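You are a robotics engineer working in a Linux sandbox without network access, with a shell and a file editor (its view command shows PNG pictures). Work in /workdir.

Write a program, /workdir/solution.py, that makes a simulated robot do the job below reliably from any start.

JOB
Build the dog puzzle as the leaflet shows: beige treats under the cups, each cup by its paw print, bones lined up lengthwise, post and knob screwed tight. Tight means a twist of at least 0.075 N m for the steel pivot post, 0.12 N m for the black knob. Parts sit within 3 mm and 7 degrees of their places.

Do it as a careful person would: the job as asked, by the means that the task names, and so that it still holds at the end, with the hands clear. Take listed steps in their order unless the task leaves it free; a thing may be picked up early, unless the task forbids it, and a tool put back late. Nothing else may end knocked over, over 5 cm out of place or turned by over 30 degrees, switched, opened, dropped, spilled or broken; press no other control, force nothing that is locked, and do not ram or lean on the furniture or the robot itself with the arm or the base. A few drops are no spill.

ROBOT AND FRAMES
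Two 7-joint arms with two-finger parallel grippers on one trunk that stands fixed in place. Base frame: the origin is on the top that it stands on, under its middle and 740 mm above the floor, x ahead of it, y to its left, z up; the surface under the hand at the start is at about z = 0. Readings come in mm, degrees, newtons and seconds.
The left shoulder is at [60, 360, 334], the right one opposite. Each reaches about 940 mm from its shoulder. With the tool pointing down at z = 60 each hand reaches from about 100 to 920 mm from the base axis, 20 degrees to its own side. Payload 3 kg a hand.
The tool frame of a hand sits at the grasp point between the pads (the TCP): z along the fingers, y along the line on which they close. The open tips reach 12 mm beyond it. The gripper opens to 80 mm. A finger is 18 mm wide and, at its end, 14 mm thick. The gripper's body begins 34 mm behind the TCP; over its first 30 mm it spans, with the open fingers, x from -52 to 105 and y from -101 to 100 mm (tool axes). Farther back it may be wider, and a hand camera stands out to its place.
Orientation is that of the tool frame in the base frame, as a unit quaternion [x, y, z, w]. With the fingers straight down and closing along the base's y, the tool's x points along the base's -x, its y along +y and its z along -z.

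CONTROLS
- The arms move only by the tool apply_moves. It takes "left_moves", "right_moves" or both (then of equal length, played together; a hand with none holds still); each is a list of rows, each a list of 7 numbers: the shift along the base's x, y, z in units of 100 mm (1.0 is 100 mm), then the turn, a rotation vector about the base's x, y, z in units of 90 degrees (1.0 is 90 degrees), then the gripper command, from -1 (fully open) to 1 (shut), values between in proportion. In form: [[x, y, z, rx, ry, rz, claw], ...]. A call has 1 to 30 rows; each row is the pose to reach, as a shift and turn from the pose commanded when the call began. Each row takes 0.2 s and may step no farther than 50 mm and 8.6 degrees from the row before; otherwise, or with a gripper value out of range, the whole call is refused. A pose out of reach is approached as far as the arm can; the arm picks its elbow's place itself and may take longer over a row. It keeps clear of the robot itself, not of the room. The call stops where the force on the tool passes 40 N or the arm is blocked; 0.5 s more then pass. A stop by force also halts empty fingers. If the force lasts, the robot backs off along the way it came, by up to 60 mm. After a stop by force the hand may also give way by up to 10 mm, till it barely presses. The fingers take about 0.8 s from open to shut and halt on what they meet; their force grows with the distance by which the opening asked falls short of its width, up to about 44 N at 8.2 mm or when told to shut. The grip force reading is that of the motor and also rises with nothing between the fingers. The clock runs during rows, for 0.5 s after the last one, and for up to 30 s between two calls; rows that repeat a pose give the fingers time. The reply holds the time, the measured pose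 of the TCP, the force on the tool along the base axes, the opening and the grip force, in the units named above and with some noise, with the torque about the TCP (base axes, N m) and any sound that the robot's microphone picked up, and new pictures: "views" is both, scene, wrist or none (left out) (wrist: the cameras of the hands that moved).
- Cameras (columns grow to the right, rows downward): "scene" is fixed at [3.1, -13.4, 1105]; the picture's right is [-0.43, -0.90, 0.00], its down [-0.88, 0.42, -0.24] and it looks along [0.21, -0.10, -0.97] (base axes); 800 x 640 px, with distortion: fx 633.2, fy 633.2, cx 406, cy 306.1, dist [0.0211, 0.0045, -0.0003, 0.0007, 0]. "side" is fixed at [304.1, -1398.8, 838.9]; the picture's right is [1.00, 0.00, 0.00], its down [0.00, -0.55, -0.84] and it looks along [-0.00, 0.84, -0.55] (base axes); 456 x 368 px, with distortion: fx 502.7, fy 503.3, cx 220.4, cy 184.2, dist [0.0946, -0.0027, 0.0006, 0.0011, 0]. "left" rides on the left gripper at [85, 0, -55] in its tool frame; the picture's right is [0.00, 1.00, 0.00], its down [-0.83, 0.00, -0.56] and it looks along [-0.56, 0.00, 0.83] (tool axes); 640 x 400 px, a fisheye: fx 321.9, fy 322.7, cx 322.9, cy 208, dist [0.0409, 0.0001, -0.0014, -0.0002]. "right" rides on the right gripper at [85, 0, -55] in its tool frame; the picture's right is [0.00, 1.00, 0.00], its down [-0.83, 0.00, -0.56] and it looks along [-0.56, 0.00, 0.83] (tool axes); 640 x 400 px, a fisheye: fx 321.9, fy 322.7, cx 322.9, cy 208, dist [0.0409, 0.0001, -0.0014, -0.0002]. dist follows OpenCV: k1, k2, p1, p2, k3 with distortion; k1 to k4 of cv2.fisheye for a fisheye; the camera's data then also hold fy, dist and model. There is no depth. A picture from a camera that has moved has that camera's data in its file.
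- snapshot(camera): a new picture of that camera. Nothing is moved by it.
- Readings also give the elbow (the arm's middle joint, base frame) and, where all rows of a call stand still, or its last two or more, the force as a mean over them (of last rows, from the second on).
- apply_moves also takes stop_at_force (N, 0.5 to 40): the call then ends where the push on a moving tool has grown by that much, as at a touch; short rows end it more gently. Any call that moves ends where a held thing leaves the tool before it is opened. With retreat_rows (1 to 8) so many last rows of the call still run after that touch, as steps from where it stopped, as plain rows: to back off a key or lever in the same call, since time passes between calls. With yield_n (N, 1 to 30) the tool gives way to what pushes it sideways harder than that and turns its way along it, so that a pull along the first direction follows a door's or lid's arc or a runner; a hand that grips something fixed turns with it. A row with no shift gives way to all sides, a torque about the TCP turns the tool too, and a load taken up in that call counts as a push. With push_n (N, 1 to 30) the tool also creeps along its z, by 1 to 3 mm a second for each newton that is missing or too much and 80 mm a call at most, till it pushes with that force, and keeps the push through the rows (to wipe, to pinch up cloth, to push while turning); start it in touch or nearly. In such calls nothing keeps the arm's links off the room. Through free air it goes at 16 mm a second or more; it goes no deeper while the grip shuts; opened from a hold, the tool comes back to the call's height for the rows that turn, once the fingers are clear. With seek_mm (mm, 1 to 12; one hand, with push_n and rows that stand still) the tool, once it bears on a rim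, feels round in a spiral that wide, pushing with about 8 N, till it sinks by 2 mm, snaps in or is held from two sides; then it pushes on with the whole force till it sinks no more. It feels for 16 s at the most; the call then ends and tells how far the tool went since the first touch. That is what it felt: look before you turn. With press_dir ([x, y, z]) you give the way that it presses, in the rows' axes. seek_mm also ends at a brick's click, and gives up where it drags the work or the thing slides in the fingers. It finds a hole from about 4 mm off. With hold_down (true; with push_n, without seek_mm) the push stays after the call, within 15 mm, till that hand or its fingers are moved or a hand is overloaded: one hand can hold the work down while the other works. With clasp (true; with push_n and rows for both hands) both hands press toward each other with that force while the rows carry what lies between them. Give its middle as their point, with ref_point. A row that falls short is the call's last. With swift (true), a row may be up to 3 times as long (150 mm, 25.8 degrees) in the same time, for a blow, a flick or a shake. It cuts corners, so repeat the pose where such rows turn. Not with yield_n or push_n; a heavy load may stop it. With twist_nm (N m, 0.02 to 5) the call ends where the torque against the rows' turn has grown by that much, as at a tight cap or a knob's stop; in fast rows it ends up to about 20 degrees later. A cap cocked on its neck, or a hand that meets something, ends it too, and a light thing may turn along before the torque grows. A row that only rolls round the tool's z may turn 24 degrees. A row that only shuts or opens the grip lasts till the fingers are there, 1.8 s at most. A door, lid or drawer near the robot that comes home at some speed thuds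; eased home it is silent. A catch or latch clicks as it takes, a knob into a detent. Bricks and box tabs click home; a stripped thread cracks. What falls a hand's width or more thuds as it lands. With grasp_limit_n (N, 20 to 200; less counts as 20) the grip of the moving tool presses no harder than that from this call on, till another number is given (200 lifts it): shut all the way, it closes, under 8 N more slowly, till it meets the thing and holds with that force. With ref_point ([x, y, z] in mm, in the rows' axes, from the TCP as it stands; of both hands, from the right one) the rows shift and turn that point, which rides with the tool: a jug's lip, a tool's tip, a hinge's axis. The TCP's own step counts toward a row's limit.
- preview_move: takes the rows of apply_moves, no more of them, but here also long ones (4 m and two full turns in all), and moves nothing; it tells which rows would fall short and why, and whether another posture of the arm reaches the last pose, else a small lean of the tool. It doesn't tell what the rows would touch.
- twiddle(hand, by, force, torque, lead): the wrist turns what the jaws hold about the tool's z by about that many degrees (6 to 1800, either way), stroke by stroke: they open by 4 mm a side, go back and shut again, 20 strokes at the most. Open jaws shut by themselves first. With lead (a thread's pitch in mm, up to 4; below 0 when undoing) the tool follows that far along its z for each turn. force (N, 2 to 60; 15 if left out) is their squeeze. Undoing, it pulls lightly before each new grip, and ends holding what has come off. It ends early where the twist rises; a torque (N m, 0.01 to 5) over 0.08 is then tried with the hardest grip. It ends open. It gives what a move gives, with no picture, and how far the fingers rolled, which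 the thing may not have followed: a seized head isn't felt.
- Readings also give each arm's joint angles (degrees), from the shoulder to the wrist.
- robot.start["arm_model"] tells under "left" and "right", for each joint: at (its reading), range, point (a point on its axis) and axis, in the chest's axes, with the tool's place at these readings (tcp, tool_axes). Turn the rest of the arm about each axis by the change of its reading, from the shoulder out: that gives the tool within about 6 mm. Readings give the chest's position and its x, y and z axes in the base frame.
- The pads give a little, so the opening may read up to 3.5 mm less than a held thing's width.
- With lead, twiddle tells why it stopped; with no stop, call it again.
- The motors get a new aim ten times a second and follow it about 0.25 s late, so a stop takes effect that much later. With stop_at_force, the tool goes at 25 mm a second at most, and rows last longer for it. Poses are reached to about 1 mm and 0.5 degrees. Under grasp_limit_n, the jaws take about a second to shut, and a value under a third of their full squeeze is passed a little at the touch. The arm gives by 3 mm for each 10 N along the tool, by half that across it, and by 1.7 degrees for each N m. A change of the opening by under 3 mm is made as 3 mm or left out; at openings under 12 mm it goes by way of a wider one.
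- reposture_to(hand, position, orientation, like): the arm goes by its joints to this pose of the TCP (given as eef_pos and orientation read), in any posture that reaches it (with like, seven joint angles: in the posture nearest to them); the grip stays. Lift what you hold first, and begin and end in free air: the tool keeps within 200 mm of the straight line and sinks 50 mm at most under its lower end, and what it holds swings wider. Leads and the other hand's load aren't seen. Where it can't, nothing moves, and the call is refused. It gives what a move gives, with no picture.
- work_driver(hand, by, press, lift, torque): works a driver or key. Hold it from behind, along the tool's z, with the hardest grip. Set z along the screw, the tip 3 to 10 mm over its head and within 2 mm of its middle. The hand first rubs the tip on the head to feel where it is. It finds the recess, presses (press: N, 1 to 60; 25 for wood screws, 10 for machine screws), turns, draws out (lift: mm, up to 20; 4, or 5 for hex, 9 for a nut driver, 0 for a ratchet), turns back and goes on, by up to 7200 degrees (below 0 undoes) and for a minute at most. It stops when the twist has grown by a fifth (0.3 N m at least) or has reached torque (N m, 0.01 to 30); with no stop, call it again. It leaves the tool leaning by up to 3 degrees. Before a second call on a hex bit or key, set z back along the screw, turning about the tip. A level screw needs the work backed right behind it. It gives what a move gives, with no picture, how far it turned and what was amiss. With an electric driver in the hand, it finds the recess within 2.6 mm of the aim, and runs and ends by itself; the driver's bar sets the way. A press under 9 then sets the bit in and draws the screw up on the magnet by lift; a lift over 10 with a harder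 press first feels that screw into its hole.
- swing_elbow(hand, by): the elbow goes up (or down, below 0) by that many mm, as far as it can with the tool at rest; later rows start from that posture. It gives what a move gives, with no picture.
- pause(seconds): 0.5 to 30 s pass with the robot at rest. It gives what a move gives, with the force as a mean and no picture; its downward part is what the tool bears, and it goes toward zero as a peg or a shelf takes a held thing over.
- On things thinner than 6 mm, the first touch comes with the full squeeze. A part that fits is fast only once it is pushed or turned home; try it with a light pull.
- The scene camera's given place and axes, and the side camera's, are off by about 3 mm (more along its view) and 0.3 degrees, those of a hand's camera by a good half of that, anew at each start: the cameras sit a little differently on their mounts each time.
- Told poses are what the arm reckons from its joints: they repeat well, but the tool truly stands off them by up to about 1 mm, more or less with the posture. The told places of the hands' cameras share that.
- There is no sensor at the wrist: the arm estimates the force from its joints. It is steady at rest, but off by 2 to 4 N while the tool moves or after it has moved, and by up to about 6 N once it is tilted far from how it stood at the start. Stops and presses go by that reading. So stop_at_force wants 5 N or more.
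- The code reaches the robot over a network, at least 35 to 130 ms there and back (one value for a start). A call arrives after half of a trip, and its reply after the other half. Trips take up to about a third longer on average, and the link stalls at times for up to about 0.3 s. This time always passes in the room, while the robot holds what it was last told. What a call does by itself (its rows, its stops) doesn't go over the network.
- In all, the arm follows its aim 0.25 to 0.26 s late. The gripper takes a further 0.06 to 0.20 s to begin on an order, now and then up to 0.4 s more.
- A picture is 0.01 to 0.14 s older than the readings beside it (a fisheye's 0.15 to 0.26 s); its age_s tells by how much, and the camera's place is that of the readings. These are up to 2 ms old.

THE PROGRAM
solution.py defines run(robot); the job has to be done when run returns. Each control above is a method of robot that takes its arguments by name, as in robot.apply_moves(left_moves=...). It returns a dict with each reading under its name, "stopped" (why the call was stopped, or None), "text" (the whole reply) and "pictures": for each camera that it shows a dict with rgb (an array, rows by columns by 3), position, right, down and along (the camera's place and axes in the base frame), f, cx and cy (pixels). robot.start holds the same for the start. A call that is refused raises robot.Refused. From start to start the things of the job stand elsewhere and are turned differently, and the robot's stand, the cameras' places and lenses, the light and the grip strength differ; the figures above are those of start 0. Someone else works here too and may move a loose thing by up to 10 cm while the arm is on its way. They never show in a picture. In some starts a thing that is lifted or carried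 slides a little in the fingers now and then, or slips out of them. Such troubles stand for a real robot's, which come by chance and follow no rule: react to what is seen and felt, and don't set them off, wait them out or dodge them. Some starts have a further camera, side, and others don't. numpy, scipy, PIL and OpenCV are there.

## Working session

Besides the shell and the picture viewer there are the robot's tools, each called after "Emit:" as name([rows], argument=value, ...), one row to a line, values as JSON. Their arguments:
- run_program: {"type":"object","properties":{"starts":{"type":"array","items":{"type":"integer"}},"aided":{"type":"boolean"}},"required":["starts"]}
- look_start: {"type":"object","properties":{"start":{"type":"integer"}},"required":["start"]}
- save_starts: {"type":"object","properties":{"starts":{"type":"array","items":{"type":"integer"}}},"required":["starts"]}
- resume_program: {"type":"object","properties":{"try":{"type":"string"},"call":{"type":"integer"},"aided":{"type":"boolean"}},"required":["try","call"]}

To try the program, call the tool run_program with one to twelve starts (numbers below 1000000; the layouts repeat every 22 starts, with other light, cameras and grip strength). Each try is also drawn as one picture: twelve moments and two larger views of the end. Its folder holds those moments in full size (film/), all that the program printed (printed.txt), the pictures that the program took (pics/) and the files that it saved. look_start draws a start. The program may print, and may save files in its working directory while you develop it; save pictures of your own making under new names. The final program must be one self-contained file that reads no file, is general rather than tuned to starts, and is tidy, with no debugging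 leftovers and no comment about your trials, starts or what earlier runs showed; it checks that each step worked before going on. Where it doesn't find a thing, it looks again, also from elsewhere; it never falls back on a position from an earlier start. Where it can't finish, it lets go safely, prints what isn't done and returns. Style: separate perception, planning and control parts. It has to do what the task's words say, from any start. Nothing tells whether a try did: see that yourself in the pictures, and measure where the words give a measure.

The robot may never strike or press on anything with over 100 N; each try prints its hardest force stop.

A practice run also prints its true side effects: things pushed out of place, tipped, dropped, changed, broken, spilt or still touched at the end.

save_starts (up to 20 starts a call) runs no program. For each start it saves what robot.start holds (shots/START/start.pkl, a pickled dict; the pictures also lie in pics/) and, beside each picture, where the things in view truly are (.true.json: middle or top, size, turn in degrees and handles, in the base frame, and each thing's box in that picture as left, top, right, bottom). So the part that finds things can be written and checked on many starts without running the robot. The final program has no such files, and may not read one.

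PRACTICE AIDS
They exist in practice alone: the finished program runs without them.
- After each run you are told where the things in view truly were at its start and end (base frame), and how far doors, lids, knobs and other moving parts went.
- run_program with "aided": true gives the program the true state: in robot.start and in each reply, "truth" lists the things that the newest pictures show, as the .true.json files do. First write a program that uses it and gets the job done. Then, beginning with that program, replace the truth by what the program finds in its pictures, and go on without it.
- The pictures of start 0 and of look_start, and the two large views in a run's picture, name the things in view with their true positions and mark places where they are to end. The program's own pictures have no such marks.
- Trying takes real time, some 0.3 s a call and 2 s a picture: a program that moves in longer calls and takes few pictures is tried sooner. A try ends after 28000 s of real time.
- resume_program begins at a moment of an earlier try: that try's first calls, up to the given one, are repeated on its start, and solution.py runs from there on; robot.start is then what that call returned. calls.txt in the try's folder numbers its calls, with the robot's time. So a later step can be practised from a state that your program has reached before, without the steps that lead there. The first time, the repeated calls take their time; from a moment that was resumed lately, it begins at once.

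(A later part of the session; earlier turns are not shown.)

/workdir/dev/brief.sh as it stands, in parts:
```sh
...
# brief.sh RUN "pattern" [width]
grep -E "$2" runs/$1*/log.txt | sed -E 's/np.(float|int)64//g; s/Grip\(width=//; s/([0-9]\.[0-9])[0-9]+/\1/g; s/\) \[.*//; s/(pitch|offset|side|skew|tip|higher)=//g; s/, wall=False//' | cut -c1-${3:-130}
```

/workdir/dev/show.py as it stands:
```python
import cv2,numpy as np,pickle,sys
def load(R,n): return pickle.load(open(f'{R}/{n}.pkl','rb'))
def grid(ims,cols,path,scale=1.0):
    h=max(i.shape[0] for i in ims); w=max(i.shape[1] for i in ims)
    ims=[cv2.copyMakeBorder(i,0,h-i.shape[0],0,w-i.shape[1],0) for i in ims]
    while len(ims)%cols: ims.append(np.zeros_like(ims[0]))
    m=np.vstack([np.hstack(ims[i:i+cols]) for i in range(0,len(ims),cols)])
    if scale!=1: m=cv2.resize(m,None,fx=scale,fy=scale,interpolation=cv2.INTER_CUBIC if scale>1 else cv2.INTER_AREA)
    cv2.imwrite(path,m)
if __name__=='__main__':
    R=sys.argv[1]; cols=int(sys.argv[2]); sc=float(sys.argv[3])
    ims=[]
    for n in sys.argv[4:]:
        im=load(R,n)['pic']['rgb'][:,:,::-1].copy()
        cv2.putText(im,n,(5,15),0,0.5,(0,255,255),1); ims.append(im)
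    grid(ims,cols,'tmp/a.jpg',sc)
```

Emit:
run_program(starts=[1072,1073,1074,1075,1076,1077,1078,1079,1080,1081,1082,1083])

```text
start 1072: the program ran to its end; ended at 931 s after 377 calls; force stops 0; side effects: none; picture: runs/083_start1072/film.png
truly, at the start (base frame, mm): puzzle board middle [264.0, -210.0, 15.0], turned 73.0 degrees; beige dog treat middle [173.0, 53.0, 8.0], turned 105.0 degrees; red hiding cup middle [294.0, 252.0, 26.0], turned 28.0 degrees; beige dog treat middle [140.0, 101.0, 8.0], turned 69.0 degrees; blue hiding cup middle [87.0, 175.0, 26.0], turned 76.0 degrees; beige dog treat middle [231.0, 4.0, 8.0], turned 82.0 degrees; yellow hiding cup middle [454.0, -152.0, 26.0], turned 105.0 degrees; beige dog treat middle [250.0, 94.0, 8.0], turned -45.0 degrees; green hiding cup middle [416.0, 285.0, 26.0], turned 81.0 degrees; orange treat bone middle [122.0, -500.0, 11.0], turned -118.0 degrees; brown dog treat middle [321.0, 15.0, 8.0], turned -96.0 degrees; brown dog treat middle [344.0, 81.0, 8.0], turned -111.0 degrees; teal treat bone middle [281.0, -491.0, 11.0], turned -100.0 degrees; brown dog treat middle [473.0, 30.0, 8.0], turned -113.0 degrees; brown dog treat middle [462.0, 110.0, 8.0], turned 137.0 degrees; white cover bone middle [386.0, -560.0, 8.0], turned -88.0 degrees
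truly, at the end (base frame, mm): puzzle board middle [263.0, -209.0, 15.0], turned 73.0 degrees; beige dog treat middle [187.0, -314.0, 22.0], turned 107.0 degrees; red hiding cup middle [268.0, -338.0, 49.0], turned 86.0 degrees; beige dog treat middle [259.0, -80.0, 22.0], turned 112.0 degrees; blue hiding cup middle [188.0, -314.0, 49.0], turned 164.0 degrees; beige dog treat middle [268.0, -338.0, 22.0], turned 110.0 degrees; yellow hiding cup middle [338.0, -104.0, 49.0], turned 89.0 degrees; beige dog treat middle [339.0, -104.0, 22.0], turned -92.0 degrees; green hiding cup middle [258.0, -79.0, 49.0], turned 4.0 degrees; orange treat bone middle [264.0, -209.0, 56.0], turned 74.0 degrees; brown dog treat middle [251.0, -258.0, 57.0], turned -113.0 degrees; brown dog treat middle [278.0, -161.0, 56.0], turned 158.0 degrees; teal treat bone middle [264.0, -209.0, 76.0], turned 73.0 degrees; brown dog treat middle [249.0, -257.0, 78.0], turned -115.0 degrees; brown dog treat middle [278.0, -160.0, 77.0], turned 135.0 degrees; white cover bone middle [264.0, -209.0, 94.0], turned 73.0 degrees

start 1073: the program ran to its end; ended at 923 s after 373 calls; force stops 0; side effects: none; picture: runs/083_start1073/film.png
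truly, at the start (base frame, mm): puzzle board middle [294.0, -219.0, 15.0], turned -96.0 degrees; beige dog treat middle [135.0, -3.0, 8.0], turned -83.0 degrees; red hiding cup middle [337.0, 265.0, 26.0], turned 0.0 degrees; beige dog treat middle [124.0, 43.0, 8.0], turned -115.0 degrees; blue hiding cup middle [239.0, 144.0, 26.0], turned 99.0 degrees; beige dog treat middle [401.0, 17.0, 8.0], turned -55.0 degrees; yellow hiding cup middle [506.0, -229.0, 26.0], turned -27.0 degrees; beige dog treat middle [349.0, -16.0, 8.0], turned -59.0 degrees; green hiding cup middle [564.0, 131.0, 26.0], turned 156.0 degrees; orange treat bone middle [197.0, -493.0, 11.0], turned -68.0 degrees; brown dog treat middle [228.0, 2.0, 8.0], turned -14.0 degrees; brown dog treat middle [479.0, 46.0, 8.0], turned -179.0 degrees; teal treat bone middle [324.0, -584.0, 11.0], turned 114.0 degrees; brown dog treat middle [632.0, -23.0, 8.0], turned -93.0 degrees; brown dog treat middle [543.0, 47.0, 8.0], turned 106.0 degrees; white cover bone middle [431.0, -511.0, 8.0], turned -95.0 degrees
truly, at the end (base frame, mm): puzzle board middle [293.0, -218.0, 15.0], turned -96.0 degrees; red hiding cup middle [263.0, -94.0, 49.0], turned -80.0 degrees; blue hiding cup middle [346.0, -101.0, 49.0], turned 65.0 degrees; beige dog treat middle [346.0, -101.0, 22.0], turned -61.0 degrees; yellow hiding cup middle [240.0, -336.0, 49.0], turned -78.0 degrees; beige dog treat middle [264.0, -92.0, 22.0], turned -65.0 degrees; green hiding cup middle [323.0, -344.0, 49.0], turned 60.0 degrees; orange treat bone middle [294.0, -219.0, 56.0], turned 85.0 degrees; brown dog treat middle [298.0, -169.0, 57.0], turned -49.0 degrees; brown dog treat middle [289.0, -269.0, 56.0], turned -125.0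 degrees; teal treat bone middle [294.0, -219.0, 77.0], turned -95.0 degrees; brown dog treat middle [288.0, -269.0, 77.0], turned -98.0 degrees; brown dog treat middle [298.0, -168.0, 78.0], turned 71.0 degrees; white cover bone middle [293.0, -218.0, 94.0], turned 84.0 degrees; grey spacer middle [293.0, -218.0, 38.0], turned 97.0 degrees; brass collar middle [292.0, -218.0, 109.0], turned 122.0 degrees
the blue cup isn't between the fingers
the part slipped out of the fingers

start 1074: the program ran to its end; ended at 900 s after 346 calls; force stops 0; side effects: none; picture: runs/083_start1074/film.png
truly, at the start (base frame, mm): puzzle board middle [277.0, 81.0, 15.0], turned -78.0 degrees; beige dog treat middle [121.0, 185.0, 8.0], turned 136.0 degrees; red hiding cup middle [379.0, 491.0, 26.0], turned -176.0 degrees; beige dog treat middle [200.0, 409.0, 8.0], turned 171.0 degrees; blue hiding cup middle [252.0, 494.0, 26.0], turned -157.0 degrees; beige dog treat middle [290.0, 333.0, 8.0], turned -123.0 degrees; yellow hiding cup middle [513.0, 252.0, 26.0], turned -83.0 degrees; beige dog treat middle [352.0, 302.0, 8.0], turned -102.0 degrees; green hiding cup middle [547.0, 463.0, 26.0], turned 83.0 degrees; orange treat bone middle [178.0, -170.0, 11.0], turned -25.0 degrees; brown dog treat middle [401.0, 291.0, 8.0], turned 164.0 degrees; brown dog treat middle [242.0, 362.0, 8.0], turned -78.0 degrees; teal treat bone middle [344.0, -198.0, 11.0], turned -87.0 degrees; brown dog treat middle [406.0, 420.0, 8.0], turned -30.0 degrees; brown dog treat middle [311.0, 385.0, 8.0], turned -96.0 degrees; white cover bone middle [424.0, -190.0, 8.0], turned -94.0 degrees
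truly, at the end (base frame, mm): puzzle board middle [277.0, 81.0, 15.0], turned -78.0 degrees; beige dog treat middle [261.0, -47.0, 22.0], turned 163.0 degrees; red hiding cup middle [211.0, 191.0, 49.0], turned 166.0 degrees; beige dog treat middle [344.0, -30.0, 22.0], turned -154.0 degrees; blue hiding cup middle [294.0, 208.0, 49.0], turned -176.0 degrees; beige dog treat middle [294.0, 209.0, 22.0], turned -111.0 degrees; yellow hiding cup middle [261.0, -47.0, 49.0], turned -177.0 degrees; beige dog treat middle [214.0, 192.0, 22.0], turned -59.0 degrees; green hiding cup middle [344.0, -30.0, 49.0], turned -40.0 degrees; orange treat bone middle [277.0, 80.0, 56.0], turned -79.0 degrees; brown dog treat middle [268.0, 128.0, 56.0], turned 130.0 degrees; brown dog treat middle [287.0, 30.0, 78.0], turned -95.0 degrees; teal treat bone middle [277.0, 80.0, 77.0], turned -78.0 degrees; brown dog treat middle [267.0, 130.0, 77.0], turned -168.0 degrees; brown dog treat middle [287.0, 31.0, 57.0], turned -10.0 degrees; white cover bone middle [278.0, 80.0, 95.0], turned -78.0 degrees

start 1075: the program ran to its end; ended at 915 s after 371 calls; force stops 0; side effects: none; picture: runs/083_start1075/film.png
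truly, at the start (base frame, mm): puzzle board middle [286.0, -190.0, 15.0], turned -95.0 degrees; beige dog treat middle [125.0, -104.0, 8.0], turned -68.0 degrees; red hiding cup middle [330.0, 240.0, 26.0], turned 13.0 degrees; beige dog treat middle [198.0, 89.0, 8.0], turned 87.0 degrees; blue hiding cup middle [167.0, 206.0, 26.0], turned -98.0 degrees; beige dog treat middle [266.0, 26.0, 8.0], turned -99.0 degrees; yellow hiding cup middle [490.0, -173.0, 26.0], turned -154.0 degrees; beige dog treat middle [249.0, 141.0, 8.0], turned 169.0 degrees; green hiding cup middle [555.0, 184.0, 26.0], turned 54.0 degrees; orange treat bone middle [200.0, -478.0, 11.0], turned -129.0 degrees; brown dog treat middle [408.0, 37.0, 8.0], turned -98.0 degrees; brown dog treat middle [395.0, 103.0, 8.0], turned -91.0 degrees; teal treat bone middle [309.0, -499.0, 11.0], turned -91.0 degrees; brown dog treat middle [600.0, -122.0, 8.0], turned -147.0 degrees; brown dog treat middle [490.0, 18.0, 8.0], turned 114.0 degrees; white cover bone middle [444.0, -571.0, 8.0], turned 59.0 degrees
truly, at the end (base frame, mm): puzzle board middle [286.0, -190.0, 15.0], turned -95.0 degrees; beige dog treat middle [235.0, -308.0, 22.0], turned -56.0 degrees; red hiding cup middle [254.0, -65.0, 49.0], turned 68.0 degrees; beige dog treat middle [338.0, -71.0, 22.0], turned 46.0 degrees; blue hiding cup middle [337.0, -73.0, 49.0], turned -119.0 degrees; beige dog treat middle [255.0, -66.0, 22.0], turned -89.0 degrees; yellow hiding cup middle [234.0, -308.0, 49.0], turned 127.0 degrees; beige dog treat middle [319.0, -315.0, 22.0], turned -100.0 degrees; green hiding cup middle [317.0, -316.0, 49.0], turned 53.0 degrees; orange treat bone middle [286.0, -190.0, 56.0], turned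 -95.0 degrees; brown dog treat middle [290.0, -140.0, 57.0], turned -163.0 degrees; brown dog treat middle [289.0, -140.0, 78.0], turned -95.0 degrees; teal treat bone middle [286.0, -191.0, 77.0], turned 86.0 degrees; brown dog treat middle [282.0, -240.0, 77.0], turned 178.0 degrees; brown dog treat middle [283.0, -240.0, 56.0], turned 155.0 degrees; white cover bone middle [286.0, -190.0, 95.0], turned 86.0 degrees

start 1076: the program ran to its end; ended at 873 s after 354 calls; force stops 0; side effects: none; picture: runs/083_start1076/film.png
truly, at the start (base frame, mm): puzzle board middle [323.0, -21.0, 15.0], turned -92.0 degrees; beige dog treat middle [202.0, 205.0, 8.0], turned -115.0 degrees; red hiding cup middle [460.0, 469.0, 26.0], turned 16.0 degrees; beige dog treat middle [114.0, 224.0, 8.0], turned -20.0 degrees; blue hiding cup middle [348.0, 353.0, 26.0], turned 153.0 degrees; beige dog treat middle [282.0, 220.0, 8.0], turned -72.0 degrees; yellow hiding cup middle [458.0, 149.0, 26.0], turned -77.0 degrees; beige dog treat middle [178.0, 298.0, 8.0], turned -95.0 degrees; green hiding cup middle [566.0, 267.0, 26.0], turned 1.0 degrees; orange treat bone middle [179.0, -256.0, 11.0], turned 164.0 degrees; brown dog treat middle [385.0, 174.0, 8.0], turned 78.0 degrees; brown dog treat middle [340.0, 254.0, 8.0], turned 90.0 degrees; teal treat bone middle [310.0, -305.0, 11.0], turned -83.0 degrees; brown dog treat middle [572.0, 195.0, 8.0], turned -35.0 degrees; brown dog treat middle [435.0, 290.0, 8.0], turned -65.0 degrees; white cover bone middle [412.0, -300.0, 8.0], turned -110.0 degrees
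truly, at the end (base frame, mm): puzzle board middle [323.0, -21.0, 15.0], turned -92.0 degrees; beige dog treat middle [371.0, 98.0, 22.0], turned -148.0 degrees; red hiding cup middle [285.0, 103.0, 49.0], turned -61.0 degrees; beige dog treat middle [276.0, -140.0, 22.0], turned 68.0 degrees; blue hiding cup middle [370.0, 99.0, 49.0], turned -164.0 degrees; beige dog treat middle [286.0, 102.0, 22.0], turned -89.0 degrees; yellow hiding cup middle [276.0, -143.0, 49.0], turned -80.0 degrees; beige dog treat middle [360.0, -145.0, 22.0], turned -162.0 degrees; green hiding cup middle [360.0, -145.0, 49.0], turned -61.0 degrees; orange treat bone middle [324.0, -21.0, 56.0], turned -92.0 degrees; brown dog treat middle [326.0, 29.0, 57.0], turned -58.0 degrees; brown dog treat middle [323.0, -71.0, 56.0], turned -167.0 degrees; teal treat bone middle [323.0, -22.0, 77.0], turned -92.0 degrees; brown dog treat middle [321.0, -72.0, 77.0], turned -52.0 degrees; brown dog treat middle [325.0, 30.0, 78.0], turned -112.0 degrees; white cover bone middle [324.0, -21.0, 95.0], turned -92.0 degrees

start 1077: the program ran to its end; ended at 991 s after 394 calls; force stops 0; side effects: none; picture: runs/083_start1077/film.png
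truly, at the start (base frame, mm): puzzle board middle [303.0, -211.0, 15.0], turned -100.0 degrees; beige dog treat middle [121.0, -50.0, 8.0], turned -70.0 degrees; red hiding cup middle [362.0, 225.0, 26.0], turned 112.0 degrees; beige dog treat middle [243.0, 52.0, 8.0], turned -114.0 degrees; blue hiding cup middle [278.0, 200.0, 26.0], turned 109.0 degrees; beige dog treat middle [370.0, -6.0, 8.0], turned -98.0 degrees; yellow hiding cup middle [568.0, -120.0, 26.0], turned -97.0 degrees; beige dog treat middle [222.0, 98.0, 8.0], turned -82.0 degrees; green hiding cup middle [554.0, 146.0, 26.0], turned -76.0 degrees; orange treat bone middle [132.0, -530.0, 11.0], turned 5.0 degrees; brown dog treat middle [439.0, 15.0, 8.0], turned -114.0 degrees; brown dog treat middle [315.0, 121.0, 8.0], turned 168.0 degrees; teal treat bone middle [276.0, -510.0, 11.0], turned -108.0 degrees; brown dog treat middle [567.0, 30.0, 8.0], turned -27.0 degrees; brown dog treat middle [424.0, 104.0, 8.0], turned 52.0 degrees; white cover bone middle [447.0, -526.0, 8.0], turned -1.0 degrees
truly, at the end (base frame, mm): puzzle board middle [304.0, -212.0, 15.0], turned -100.0 degrees; red hiding cup middle [285.0, -84.0, 49.0], turned 71.0 degrees; blue hiding cup middle [367.0, -100.0, 49.0], turned 56.0 degrees; beige dog treat middle [283.0, -84.0, 22.0], turned -108.0 degrees; yellow hiding cup middle [242.0, -324.0, 49.0], turned 178.0 degrees; green hiding cup middle [324.0, -340.0, 49.0], turned -72.0 degrees; orange treat bone middle [304.0, -211.0, 56.0], turned 80.0 degrees; brown dog treat middle [313.0, -161.0, 57.0], turned 176.0 degrees; brown dog treat middle [295.0, -260.0, 56.0], turned 158.0 degrees; teal treat bone middle [304.0, -212.0, 77.0], turned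 80.0 degrees; brown dog treat middle [295.0, -261.0, 77.0], turned -97.0 degrees; brown dog treat middle [313.0, -162.0, 78.0], turned -3.0 degrees; white cover bone middle [304.0, -212.0, 95.0], turned 80.0 degrees; grey spacer middle [304.0, -211.0, 38.0], turned 109.0 degrees; brass collar middle [303.0, -212.0, 110.0], turned 132.0 degrees; steel pivot post middle [304.0, -212.0, 73.0], turned -145.0 degrees
the red cup isn't between the fingers
the part slipped out of the fingers

start 1078: the program ran to its end; ended at 743 s after 359 calls; force stops 0; side effects: none; picture: runs/083_start1078/film.png
truly, at the start (base frame, mm): puzzle board middle [318.0, -225.0, 15.0], turned -89.0 degrees; beige dog treat middle [156.0, -66.0, 8.0], turned 114.0 degrees; red hiding cup middle [368.0, 162.0, 26.0], turned 21.0 degrees; beige dog treat middle [112.0, 7.0, 8.0], turned -60.0 degrees; blue hiding cup middle [220.0, 182.0, 26.0], turned -44.0 degrees; beige dog treat middle [353.0, -1.0, 8.0], turned -104.0 degrees; yellow hiding cup middle [507.0, -106.0, 26.0], turned 54.0 degrees; beige dog treat middle [346.0, 66.0, 8.0], turned -170.0 degrees; green hiding cup middle [637.0, 49.0, 26.0], turned -67.0 degrees; orange treat bone middle [112.0, -528.0, 11.0], turned 80.0 degrees; brown dog treat middle [240.0, -15.0, 8.0], turned 23.0 degrees; brown dog treat middle [261.0, 65.0, 8.0], turned -113.0 degrees; teal treat bone middle [301.0, -509.0, 11.0], turned -54.0 degrees; brown dog treat middle [522.0, -11.0, 8.0], turned -147.0 degrees; brown dog treat middle [572.0, -52.0, 8.0], turned -173.0 degrees; white cover bone middle [414.0, -480.0, 8.0], turned -90.0 degrees
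truly, at the end (base frame, mm): puzzle board middle [317.0, -225.0, 15.0], turned -89.0 degrees; red hiding cup middle [272.0, -104.0, 49.0], turned -22.0 degrees; blue hiding cup middle [357.0, -102.0, 49.0], turned -58.0 degrees; beige dog treat middle [357.0, -102.0, 22.0], turned -103.0 degrees; yellow hiding cup middle [279.0, -348.0, 49.0], turned 10.0 degrees; beige dog treat middle [362.0, -346.0, 22.0], turned -123.0 degrees; green hiding cup middle [362.0, -345.0, 49.0], turned -125.0 degrees; orange treat bone middle [317.0, -224.0, 56.0], turned -88.0 degrees; brown dog treat middle [317.0, -173.0, 57.0], turned -95.0 degrees; brown dog treat middle [319.0, -174.0, 78.0], turned 173.0 degrees; teal treat bone middle [318.0, -225.0, 77.0], turned 91.0 degrees; brown dog treat middle [319.0, -275.0, 57.0], turned -85.0 degrees; brown dog treat middle [319.0, -275.0, 78.0], turned 143.0 degrees; white cover bone middle [404.0, -451.0, 23.0], turned -81.0 degrees; grey spacer middle [317.0, -225.0, 38.0], turned -81.0 degrees; brass collar middle [155.0, -249.0, 8.0], turned -157.0 degrees
the right arm was stopped: stopped (right hand): the held thing left the tool; the commanded pose is now the measured one
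the right hand was held up on its way down
the white bone isn't between the fingers
the white bone isn't between the fingers
the white bone isn't between the fingers
the white bone isn't between the fingers
Not done: white bone, collar, knob

start 1079: the program ran to its end; ended at 918 s after 375 calls; force stops 0; side effects: none; picture: runs/083_start1079/film.png
truly, at the start (base frame, mm): puzzle board middle [279.0, -220.0, 15.0], turned -95.0 degrees; beige dog treat middle [160.0, 55.0, 8.0], turned 12.0 degrees; red hiding cup middle [317.0, 238.0, 26.0], turned -97.0 degrees; beige dog treat middle [166.0, 4.0, 8.0], turned 159.0 degrees; blue hiding cup middle [125.0, 117.0, 26.0], turned -77.0 degrees; beige dog treat middle [264.0, -12.0, 8.0], turned -146.0 degrees; yellow hiding cup middle [479.0, -77.0, 26.0], turned -14.0 degrees; beige dog treat middle [255.0, 98.0, 8.0], turned -68.0 degrees; green hiding cup middle [626.0, 59.0, 26.0], turned 128.0 degrees; orange treat bone middle [150.0, -521.0, 11.0], turned 31.0 degrees; brown dog treat middle [358.0, 42.0, 8.0], turned -84.0 degrees; brown dog treat middle [377.0, 143.0, 8.0], turned 88.0 degrees; teal treat bone middle [338.0, -493.0, 11.0], turned -98.0 degrees; brown dog treat middle [470.0, 5.0, 8.0], turned -148.0 degrees; brown dog treat middle [500.0, 74.0, 8.0], turned 145.0 degrees; white cover bone middle [448.0, -507.0, 8.0], turned -68.0 degrees
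truly, at the end (base frame, mm): puzzle board middle [278.0, -220.0, 15.0], turned -96.0 degrees; red hiding cup middle [249.0, -95.0, 49.0], turned -178.0 degrees; blue hiding cup middle [332.0, -103.0, 49.0], turned -158.0 degrees; beige dog treat middle [249.0, -94.0, 22.0], turned -151.0 degrees; yellow hiding cup middle [225.0, -337.0, 49.0], turned -77.0 degrees; beige dog treat middle [308.0, -346.0, 22.0], turned 2.0 degrees; green hiding cup middle [308.0, -345.0, 49.0], turned 47.0 degrees; orange treat bone middle [278.0, -220.0, 56.0], turned -96.0 degrees; brown dog treat middle [284.0, -169.0, 56.0], turned -137.0 degrees; brown dog treat middle [285.0, -169.0, 77.0], turned 67.0 degrees; teal treat bone middle [279.0, -220.0, 77.0], turned 85.0 degrees; brown dog treat middle [273.0, -269.0, 57.0], turned -79.0 degrees; brown dog treat middle [275.0, -270.0, 78.0], turned 79.0 degrees; white cover bone middle [279.0, -220.0, 95.0], turned -96.0 degrees; grey spacer middle [278.0, -220.0, 38.0], turned -77.0 degrees; brass collar middle [279.0, -220.0, 110.0], turned 23.0 degrees

start 1080: the program ran to its end; ended at 896 s after 355 calls; force stops 0; side effects: none; picture: runs/083_start1080/film.png
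truly, at the start (base frame, mm): puzzle board middle [279.0, -247.0, 15.0], turned 91.0 degrees; beige dog treat middle [111.0, -55.0, 8.0], turned -96.0 degrees; red hiding cup middle [360.0, 124.0, 26.0], turned -100.0 degrees; beige dog treat middle [244.0, 24.0, 8.0], turned -138.0 degrees; blue hiding cup middle [168.0, 211.0, 26.0], turned -144.0 degrees; beige dog treat middle [362.0, -37.0, 8.0], turned 51.0 degrees; yellow hiding cup middle [435.0, -133.0, 26.0], turned -155.0 degrees; beige dog treat middle [240.0, 87.0, 8.0], turned 164.0 degrees; green hiding cup middle [510.0, 154.0, 26.0], turned -95.0 degrees; orange treat bone middle [193.0, -550.0, 11.0], turned 144.0 degrees; brown dog treat middle [472.0, -49.0, 8.0], turned -97.0 degrees; brown dog treat middle [389.0, 56.0, 8.0], turned 118.0 degrees; teal treat bone middle [341.0, -534.0, 11.0], turned 91.0 degrees; brown dog treat middle [414.0, -24.0, 8.0], turned 94.0 degrees; brown dog treat middle [563.0, -15.0, 8.0], turned 42.0 degrees; white cover bone middle [429.0, -485.0, 8.0], turned -91.0 degrees
truly, at the end (base frame, mm): puzzle board middle [279.0, -247.0, 15.0], turned 91.0 degrees; beige dog treat middle [238.0, -369.0, 22.0], turned -110.0 degrees; red hiding cup middle [322.0, -369.0, 49.0], turned 156.0 degrees; beige dog treat middle [320.0, -124.0, 22.0], turned -167.0 degrees; blue hiding cup middle [238.0, -370.0, 49.0], turned -38.0 degrees; beige dog treat middle [322.0, -369.0, 22.0], turned 110.0 degrees; yellow hiding cup middle [319.0, -124.0, 49.0], turned -169.0 degrees; beige dog treat middle [237.0, -125.0, 22.0], turned -166.0 degrees; green hiding cup middle [235.0, -125.0, 49.0], turned -110.0 degrees; orange treat bone middle [278.0, -247.0, 56.0],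 turned -89.0 degrees; brown dog treat middle [277.0, -196.0, 56.0], turned -156.0 degrees; brown dog treat middle [280.0, -298.0, 78.0], turned 134.0 degrees; teal treat bone middle [279.0, -247.0, 77.0], turned -89.0 degrees; brown dog treat middle [279.0, -297.0, 57.0], turned 110.0 degrees; brown dog treat middle [278.0, -196.0, 77.0], turned -17.0 degrees; white cover bone middle [279.0, -246.0, 95.0], turned 91.0 degrees

start 1081: the program ran to its end; ended at 908 s after 356 calls; force stops 0; side effects: none; picture: runs/083_start1081/film.png
truly, at the start (base frame, mm): puzzle board middle [300.0, -184.0, 15.0], turned -86.0 degrees; beige dog treat middle [152.0, -88.0, 8.0], turned -67.0 degrees; red hiding cup middle [340.0, 177.0, 26.0], turned -107.0 degrees; beige dog treat middle [244.0, 110.0, 8.0], turned -151.0 degrees; blue hiding cup middle [152.0, 61.0, 26.0], turned 170.0 degrees; beige dog treat middle [247.0, 17.0, 8.0], turned -94.0 degrees; yellow hiding cup middle [497.0, -90.0, 26.0], turned -1.0 degrees; beige dog treat middle [402.0, 63.0, 8.0], turned -94.0 degrees; green hiding cup middle [374.0, 283.0, 26.0], turned 7.0 degrees; orange treat bone middle [217.0, -517.0, 11.0], turned 116.0 degrees; brown dog treat middle [426.0, 18.0, 8.0], turned -92.0 degrees; brown dog treat middle [454.0, 93.0, 8.0], turned 54.0 degrees; teal treat bone middle [337.0, -463.0, 11.0], turned -100.0 degrees; brown dog treat middle [594.0, -65.0, 8.0], turned 139.0 degrees; brown dog treat middle [554.0, 4.0, 8.0], turned -53.0 degrees; white cover bone middle [432.0, -505.0, 8.0], turned -87.0 degrees
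truly, at the end (base frame, mm): puzzle board middle [300.0, -184.0, 15.0], turned -86.0 degrees; red hiding cup middle [249.0, -65.0, 49.0], turned -178.0 degrees; blue hiding cup middle [333.0, -59.0, 49.0], turned 159.0 degrees; beige dog treat middle [247.0, -66.0, 22.0], turned -90.0 degrees; yellow hiding cup middle [267.0, -309.0, 49.0], turned -41.0 degrees; beige dog treat middle [332.0, -59.0, 22.0], turned -120.0 degrees; green hiding cup middle [351.0, -303.0, 49.0], turned -138.0 degrees; orange treat bone middle [300.0, -183.0, 56.0], turned -86.0 degrees; brown dog treat middle [296.0, -133.0, 57.0], turned -147.0 degrees; brown dog treat middle [296.0, -132.0, 78.0], turned 44.0 degrees; teal treat bone middle [300.0, -184.0, 77.0], turned 94.0 degrees; brown dog treat middle [304.0, -232.0, 56.0], turned -172.0 degrees; brown dog treat middle [302.0, -237.0, 77.0], turned -51.0 degrees; white cover bone middle [300.0, -184.0, 95.0], turned 94.0 degrees; grey spacer middle [300.0, -184.0, 38.0], turned -94.0 degrees; brass collar middle [300.0, -184.0, 110.0], turned -48.0 degrees

start 1082: the program ran to its end; ended at 1086 s after 438 calls; force stops 0; side effects: none; picture: runs/083_start1082/film.png
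truly, at the start (base frame, mm): puzzle board middle [257.0, 181.0, 15.0], turned 89.0 degrees; beige dog treat middle [188.0, 377.0, 8.0], turned 138.0 degrees; red hiding cup middle [318.0, 570.0, 26.0], turned -77.0 degrees; beige dog treat middle [149.0, 477.0, 8.0], turned -141.0 degrees; blue hiding cup middle [132.0, 587.0, 26.0], turned 16.0 degrees; beige dog treat middle [241.0, 419.0, 8.0], turned -47.0 degrees; yellow hiding cup middle [425.0, 359.0, 26.0], turned -111.0 degrees; beige dog treat middle [283.0, 481.0, 8.0], turned -108.0 degrees; green hiding cup middle [532.0, 568.0, 26.0], turned 165.0 degrees; orange treat bone middle [210.0, -105.0, 11.0], turned 80.0 degrees; brown dog treat middle [357.0, 391.0, 8.0], turned -80.0 degrees; brown dog treat middle [356.0, 439.0, 8.0], turned 144.0 degrees; teal treat bone middle [305.0, -137.0, 11.0], turned -98.0 degrees; brown dog treat middle [516.0, 343.0, 8.0], turned 75.0 degrees; brown dog treat middle [452.0, 542.0, 8.0], turned -93.0 degrees; white cover bone middle [434.0, -200.0, 8.0], turned -31.0 degrees
truly, at the end (base frame, mm): puzzle board middle [257.0, 181.0, 15.0], turned 89.0 degrees; beige dog treat middle [217.0, 303.0, 22.0], turned 159.0 degrees; red hiding cup middle [298.0, 59.0, 49.0], turned -13.0 degrees; beige dog treat middle [301.0, 303.0, 22.0], turned -120.0 degrees; blue hiding cup middle [214.0, 60.0, 49.0], turned -89.0 degrees; beige dog treat middle [214.0, 59.0, 22.0], turned 28.0 degrees; yellow hiding cup middle [301.0, 303.0, 49.0], turned -77.0 degrees; beige dog treat middle [298.0, 59.0, 22.0], turned -127.0 degrees; green hiding cup middle [216.0, 304.0, 49.0], turned -162.0 degrees; orange treat bone middle [257.0, 181.0, 56.0], turned 89.0 degrees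; brown dog treat middle [258.0, 130.0, 57.0], turned -52.0 degrees; brown dog treat middle [259.0, 233.0, 56.0], turned -27.0 degrees; teal treat bone middle [257.0, 181.0, 76.0], turned -91.0 degrees; brown dog treat middle [255.0, 130.0, 78.0], turned 134.0 degrees; brown dog treat middle [258.0, 232.0, 77.0], turned -168.0 degrees; white cover bone middle [258.0, 180.0, 94.0], turned 90.0 degrees
the red cup isn't between the fingers

start 1083: the program ran to its end; ended at 913 s after 362 calls; force stops 0; side effects: none; picture: runs/083_start1083/film.png
truly, at the start (base frame, mm): puzzle board middle [260.0, -185.0, 15.0], turned -84.0 degrees; beige dog treat middle [117.0, -32.0, 8.0], turned -7.0 degrees; red hiding cup middle [320.0, 203.0, 26.0], turned -80.0 degrees; beige dog treat middle [256.0, 107.0, 8.0], turned -122.0 degrees; blue hiding cup middle [124.0, 177.0, 26.0], turned -170.0 degrees; beige dog treat middle [247.0, 36.0, 8.0], turned -60.0 degrees; yellow hiding cup middle [436.0, -138.0, 26.0], turned 71.0 degrees; beige dog treat middle [320.0, 67.0, 8.0], turned -111.0 degrees; green hiding cup middle [478.0, 161.0, 26.0], turned -162.0 degrees; orange treat bone middle [208.0, -457.0, 11.0], turned -39.0 degrees; brown dog treat middle [355.0, 15.0, 8.0], turned -90.0 degrees; brown dog treat middle [310.0, 122.0, 8.0], turned -110.0 degrees; teal treat bone middle [335.0, -447.0, 11.0], turned -95.0 degrees; brown dog treat middle [527.0, -35.0, 8.0], turned 14.0 degrees; brown dog treat middle [481.0, 68.0, 8.0], turned -64.0 degrees; white cover bone middle [405.0, -633.0, 8.0], turned -33.0 degrees
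truly, at the end (base frame, mm): puzzle board middle [261.0, -184.0, 15.0], turned -84.0 degrees; beige dog treat middle [205.0, -67.0, 22.0], turned 14.0 degrees; red hiding cup middle [205.0, -69.0, 49.0], turned -75.0 degrees; beige dog treat middle [316.0, -301.0, 22.0], turned -86.0 degrees; blue hiding cup middle [289.0, -58.0, 49.0], turned -149.0 degrees; beige dog treat middle [289.0, -58.0, 22.0], turned -69.0 degrees; yellow hiding cup middle [232.0, -310.0, 49.0], turned 2.0 degrees; beige dog treat middle [233.0, -311.0, 22.0], turned 165.0 degrees; green hiding cup middle [317.0, -300.0, 49.0], turned -156.0 degrees; orange treat bone middle [261.0, -184.0, 56.0], turned 96.0 degrees; brown dog treat middle [254.0, -134.0, 56.0], turned -143.0 degrees; brown dog treat middle [255.0, -134.0, 77.0], turned -162.0 degrees; teal treat bone middle [260.0, -184.0, 77.0], turned 97.0 degrees; brown dog treat middle [266.0, -233.0, 57.0], turned 66.0 degrees; brown dog treat middle [265.0, -236.0, 78.0], turned -118.0 degrees; white cover bone middle [261.0, -184.0, 95.0], turned 96.0 degrees
```

```bash
cd /workdir; sed -n '/STEP 16/,$p' runs/083_start1078/log.txt | sed -E 's/np.(float|int)64//g; s/([0-9]\.[0-9])[0-9]+/\1/g' | cut -c1-230; ls runs/083_start1078/pics | tail -22; cat dev/pics.py | head -20
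```

```text
#306 t638 STEP 16 white bone
#306 t638 plan white bone [415.0 -479.4 0.0] right 13.3 -89.9 Grip(width=34, pitch=-31, offset=0.0, side=0.0, skew=0.0, tip=0.0, higher=0.0, wall=False) [-23.7 8.6 -3.3 149.0 40.8 45.6 28.1] 91.5 direct
#310 t646 seen [415.4 -480.5 0.0] 0.8 1.1 False
#312 t651 bottom [415.8 -480.6 -0.7] 0.9 0.7 [-10.0 0.2 16.1]
#313 t652 grip 33.7 28.2
#315 t655 held [0.2 -0.7 -0.4] [0.1 -0.7 -0.3] 0.9 0.6 33.7
#317 t657 SLIP reposture_to right [414.7 -429.6 153.1] from [415.2 -480.7 142.7] w 0.0
#317 t657 PRINT the right arm was stopped: stopped (right hand): the held thing left the tool; the commanded pose is now the measured one
#320 t661 plan white bone [406.6 -450.3 0.0] right 12.4 98.1 Grip(width=34, pitch=-24, offset=0.0, side=0.0, skew=0.0, tip=0.0, higher=0.0, wall=False) [-15.8 1.9 1.4 160.2 -70.7 23.5 -45.4] 91.5 direct
#322 t667 seen [404.6 -448.9 0.0] 0.2 2.4 False
#324 t671 PRINT the right hand was held up on its way down
#327 t675 plan white bone [404.9 -450.3 0.0] right 11.5 -79.3 Grip(width=34, pitch=-24, offset=0.0, side=0.0, skew=0.0, tip=0.0, higher=0.0, wall=False) [-15.2 5.0 -4.9 153.9 34.3 39.2 29.0] 91.5 direct
#329 t681 seen [408.1 -449.8 0.0] 0.3 3.2 False
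#331 t685 bottom [408.1 -449.6 0.5] 0.1 0.6 [-6.5 0.2 15.9]
#331 t685 PRINT the white bone isn't between the fingers
#334 t690 plan white bone [406.0 -450.4 0.0] right 19.1 -81.3 Grip(width=34, pitch=-38, offset=0.0, side=0.0, skew=0.0, tip=0.0, higher=0.0, wall=False) [-23.7 10.2 -2.4 147.6 39.4 53.6 22.4] 91.5 direct
#336 t693 seen [406.0 -450.4 0.0] 0.1 0.0 True
#338 t698 bottom [407.2 -448.5 0.7] 0.1 0.6 [-9.7 1.4 15.2]
#338 t698 PRINT the white bone isn't between the fingers
#341 t702 plan white bone [407.5 -451.6 0.0] right 25.9 96.9 Grip(width=34, pitch=24, offset=0.0, side=0.0, skew=0.0, tip=0.0, higher=0.0, wall=False) [-15.2 5.1 -5.0 154.0 36.5 38.4 -149.4] -88.4 direct
#343 t710 seen [407.5 -451.6 0.0] 0.1 0.0 True
#345 t714 bottom [407.9 -451.9 0.1] 0.1 0.8 [7.5 -0.3 15.5]
#345 t714 PRINT the white bone isn't between the fingers
#348 t719 plan white bone [403.2 -438.9 0.0] right 12.1 -81.8 Grip(width=34, pitch=-24, offset=0.0, side=0.0, skew=0.0, tip=0.0, higher=0.0, wall=False) [-13.2 4.1 -5.2 155.3 37.1 37.9 30.5] 91.5 direct
#350 t726 seen [402.6 -450.9 0.0] 0.3 12.0 False
#350 t726 plan white bone [402.6 -450.9 0.0] right 12.0 -77.9 Grip(width=34, pitch=-16, offset=0.0, side=0.0, skew=0.0, tip=0.0, higher=0.0, wall=False) [-8.7 2.9 -8.2 157.6 29.1 30.7 34.4] 91.5 direct
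#352 t730 seen [409.2 -450.8 0.0] 0.3 6.5 False
#354 t735 bottom [408.6 -449.8 1.0] 0.2 0.6 [-3.5 -0.7 16.0]
#354 t735 PRINT the white bone isn't between the fingers
#357 t739 PRINT Not done: white bone, collar, knob
#359 t743 END real 1032.7 cpu 59.9
378_right.json
378_right.png
380_right.json
380_right.png
382_right.json
382_right.png
386_right.json
386_right.png
388_right.json
388_right.png
390_right.json
390_right.png
393_right.json
393_right.png
395_right.json
395_right.png
397_right.json
397_right.png
399_right.json
399_right.png
403_right.json
403_right.png
"""python3 dev/pics.py RUN first last [cols] [scale] -> tmp/a.png : the hand pictures of these calls"""
import sys; sys.path.insert(0,'dev')
from replay import *
T=Try(sys.argv[1]); a=sys.argv[2:]
if ',' in a[0]: want=[int(x) for x in a[0].split(',') if x]; a=a[1:]
else: want=range(int(a[0]),int(a[1])+1); a=a[2:]
cols=int(a[0]) if a else 3; sc=float(a[1]) if len(a)>1 else .66
ims=[]
for n,side in [k for k in T.files if k[0] in want and k[0]>0]:
    im=cv2.imread(T.files[n,side]); im=np.clip(im*min(2.5,240/np.percentile(im,99)),0,255).astype(np.uint8)
    im=cv2.resize(im,None,fx=sc,fy=sc,interpolation=cv2.INTER_AREA); cv2.putText(im,f'{n}{side[0]}',(3,18),0,.6,(255,255,255),2); ims.append(im)
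ims+=[ims[0]*0]*(-len(ims)%cols)
cv2.imwrite('tmp/a.png',np.vstack([np.hstack(ims[k:k+cols]) for k in range(0,len(ims),cols)]))
```

View /workdir/runs/083_start1078/film.png

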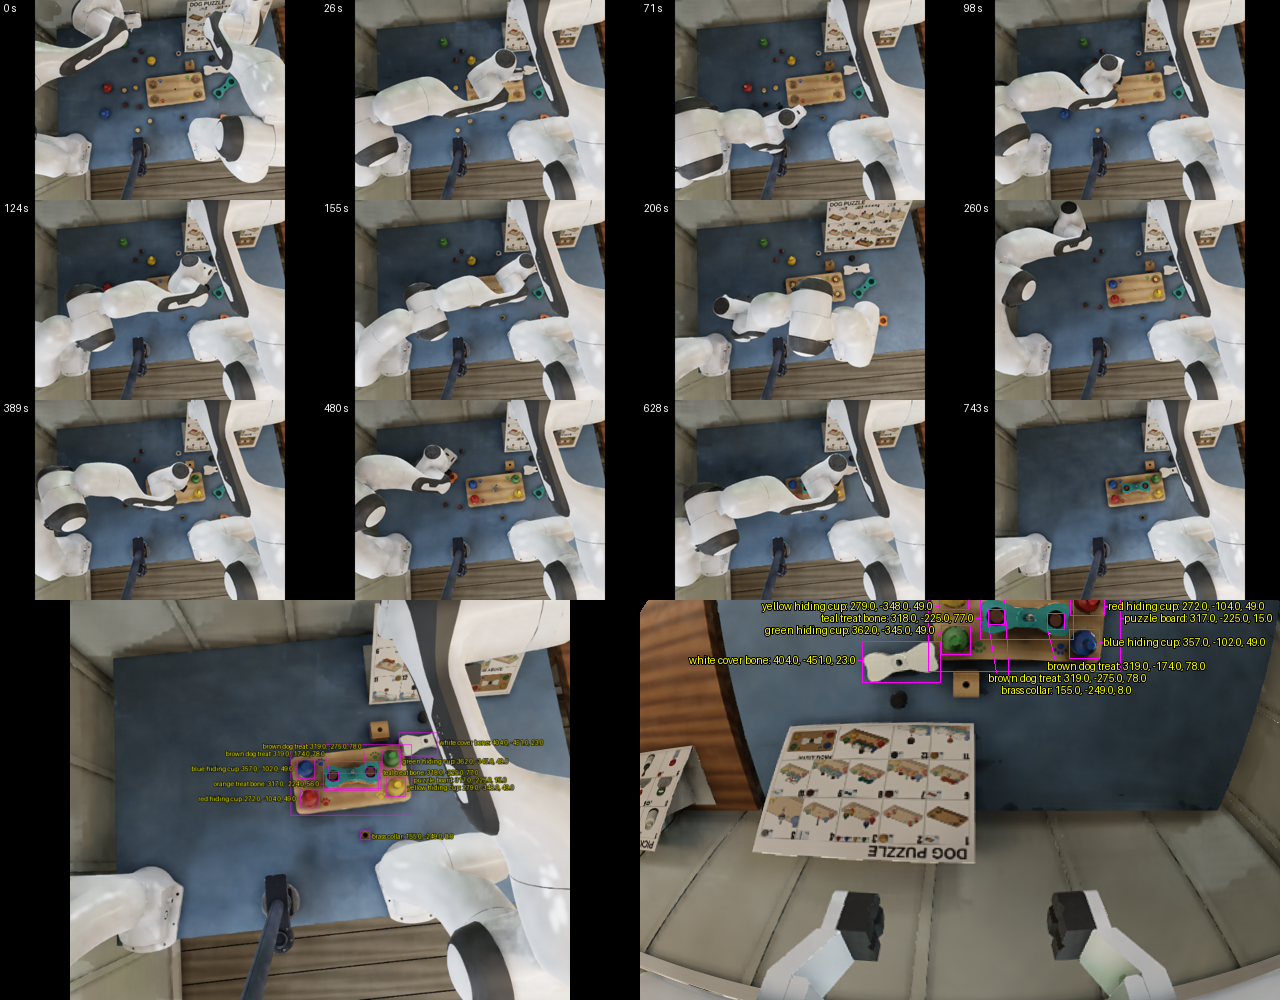

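```bash
cd /workdir; python3 dev/pics.py 083_start1078 318 336 3 0.66; cat dev/replay.py; cat dev/scen_topple2.py | head -70
```

```text
"""Offline access to a try: rec(R)[n] = (name, kwargs, reply) of call n; view(R,n,side) builds a View."""
import sys,glob,pickle,os,re; sys.path.insert(0,'/workdir/dev'); sys.path.insert(0,'/workdir')
import numpy as np, cv2
src=open('/workdir/tmp/core.py').read()
def note(*a): print(*[np.round(v,2) if isinstance(v,(np.ndarray,float)) else v for v in a])
exec(src)
from show import grid
np.set_printoptions(precision=2,suppress=True,linewidth=190)
class Try:
    def __init__(s,R):
        s.R=glob.glob(f'/workdir/runs/{R}*')[0]; s.rec=pickle.load(open(s.R+'/rec.pkl','rb')); s.log=open(s.R+'/log.txt').read().split('\n')
        s.files={}; cnt={}
        fs={c:sorted(glob.glob(f'{s.R}/pics/*_{c}.png'),key=lambda f:int(os.path.basename(f).split('_')[0])) for c in('left','right','scene','side')}
        for n,(name,kw,rep) in enumerate(s.rec):
            if isinstance(rep,dict):
                for c in rep.get('pictures',{}):
                    k=cnt.get(c,0); cnt[c]=k+1
                    if k<len(fs[c]): s.files[n,c]=fs[c][k]
        s.mount={}; s.cast={}
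        for l in s.log:
            m=re.search(r'calib (\w+) \[([^\]]*)\]',l)
            if m: s.mount[m[1]]=np.array(m[2].split(),float)
    def reply(s,n):
        rep=dict(s.rec[n][2]); rep['pictures']={c:dict(p,rgb=cv2.imread(s.files[n,c])[:,:,::-1].copy()) for c,p in rep.get('pictures',{}).items()}
        return rep
    def robot(s):
        class Rb: start=s.rec[0][2]; Refused=KeyError
        return Rb
    def body(s,n):
        b=Body(s.robot()); b.readings=s.reply(n)
        for a in b.arms: a.aim=a.pose; a.mount=s.mount.get(a.side,NO_MOUNT_ERROR)
        return b
    def arm(s,n,side=None):
        b=s.body(n); side=side or [c for c in b.readings['pictures'] if c in('left','right')][0]
        a=b.arms[side=='right']
        if side not in s.cast and s.rec[1][0]=='skipped': s.cast[side]=pickle.load(open(s.R+'/check.pkl','rb'))[0]['arms'][side=='right']['cast']
        if side not in s.cast:
            k=min(k for k,c in s.files if c==side and k>0); a0=s.body(k).arms[side=='right']; s.cast[side]=a0.last_view().cast
        a.cast=s.cast[side]; return a
    def view(s,n,side=None):
        a=s.arm(n,side); v=a.last_view(); v.rgb=a.body.readings['pictures'][a.side]['rgb']; return v
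    def truth(s,n,name=''):
        return [t for t in s.rec[n][2].get('truth',[]) if name in t['name']]
    def calls(s,pat): return [int(l.split()[0][1:]) for l in s.log if re.search(pat,l) and l.startswith('#')]
def crop(v,pts,size=400,m=12,marks=None,mask=False):
    uv=v.project(pts); uv=np.clip(uv,0,(639,399))
    lo=np.maximum(uv.min(0).astype(int)-m,0); hi=uv.max(0).astype(int)+m
    S=size/max(hi-lo); rgb=v.rgb.astype(np.float32)
    if mask: rgb=rgb*(0.6+0.4*(v.clear==FAR)[...,None])
    im=cv2.resize(rgb[lo[1]:hi[1],lo[0]:hi[0],::-1],None,fx=S,fy=S,interpolation=cv2.INTER_CUBIC)
    im=np.clip(im*min(3,235/np.percentile(im,99.5)),0,255).astype(np.uint8)
    for k,mk in enumerate(marks or []):
        for p in (v.project(mk)-lo+.5)*S-.5: cv2.circle(im,(int(round(p[0])),int(round(p[1]))),1,[(255,0,255),(0,255,0),(255,255,0)][k],-1)
    return im
def edges_of(v,shape,pose): return carry(pose,v.visible_edges(shape,pose)[0][:,:3])
def full(v,mask=True): return (v.rgb[:,:,::-1]*((0.55+0.45*(v.clear==FAR)[...,None]) if mask else 1)).astype(np.uint8)

# dev scenario: topple parts on purpose, shift them with chosen grips, then fetch them normally
_lg, _er = list_grips, Planner.errand
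def _no(): raise Setback('cannot stage')
def _forced(self, seat, choose):
    global list_grips
    list_grips = lambda kind, rough=False: choose(kind) if rough else _lg(kind)
    Planner.errand = lambda s, parts, target: s.staged(parts[0], target, np.inf) or _no()
    try:
        errand, view = self.approach(self.target(seat)); self.take(errand, view)
    finally:
        list_grips = _lg; Planner.errand = _er
    spot = origin(self.load.aside.pose)[:2]
    self.put_aside()
    for v in self.look_at(spot, 200):
        self.world.observe(v, around(frame((*spot, 0)), 200))
        note('now', [(round(float(p.kind.shape.height)), origin(p.pose).round().tolist(), round(yaw_of(p.pose)), round(float(p.score), 2)) for p in self.world.best(seat.kind)])
def _build(self):
    self.persist(self.survey)
    seats = leaflet_steps(self.cups)
    for k, tests in PLAN:
        seat = seats[k]; note('SCEN', seat.kind.name)
        with self.watching():
            _forced(self, seat, _lg)
            self.world.strays.add(seat.kind)
            _forced(self, seat, lambda kind: [Grip(kind.grip_width, 29, tip=-94 if kind in CUPS else -74), Grip(kind.grip_width, -45, tip=74)])
        for test in tests:
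            note('SCEN test', test)
            with self.watching():
                if not self.world.best(seat.kind)[0].kind.standing: raise Setback('not toppled')
                _forced(self, seat, lambda kind: [g for g in _lg(kind, True) if not g.tip and eval(test, globals(), dict(g=g))])
                continue
            with self.watching(): self.recover(self.setback)
        with self.watching():
            self.persist(lambda attempt: self.fetch(seat))
            self.persist(lambda attempt: self.put_aside())
    self.withdraw()
Builder.build = _build
_off = 'length(np.array([g.offset, g.side])) > 6'
PLAN = [(4, ['g.higher == 12', 'g.higher > 20', 'g.higher > 20 and g.side']),
        (9, ['g.skew % 180 == 45 and ' + _off, 'g.skew % 180 == 22.5 and ' + _off, 'g.skew % 180 == 67.5 and ' + _off, 'g.skew % 180 == 90 and ' + _off]),
        (18, ['g.skew % 180 == 45 and ' + _off, 'g.skew % 180 == 112.5 and ' + _off])]
```

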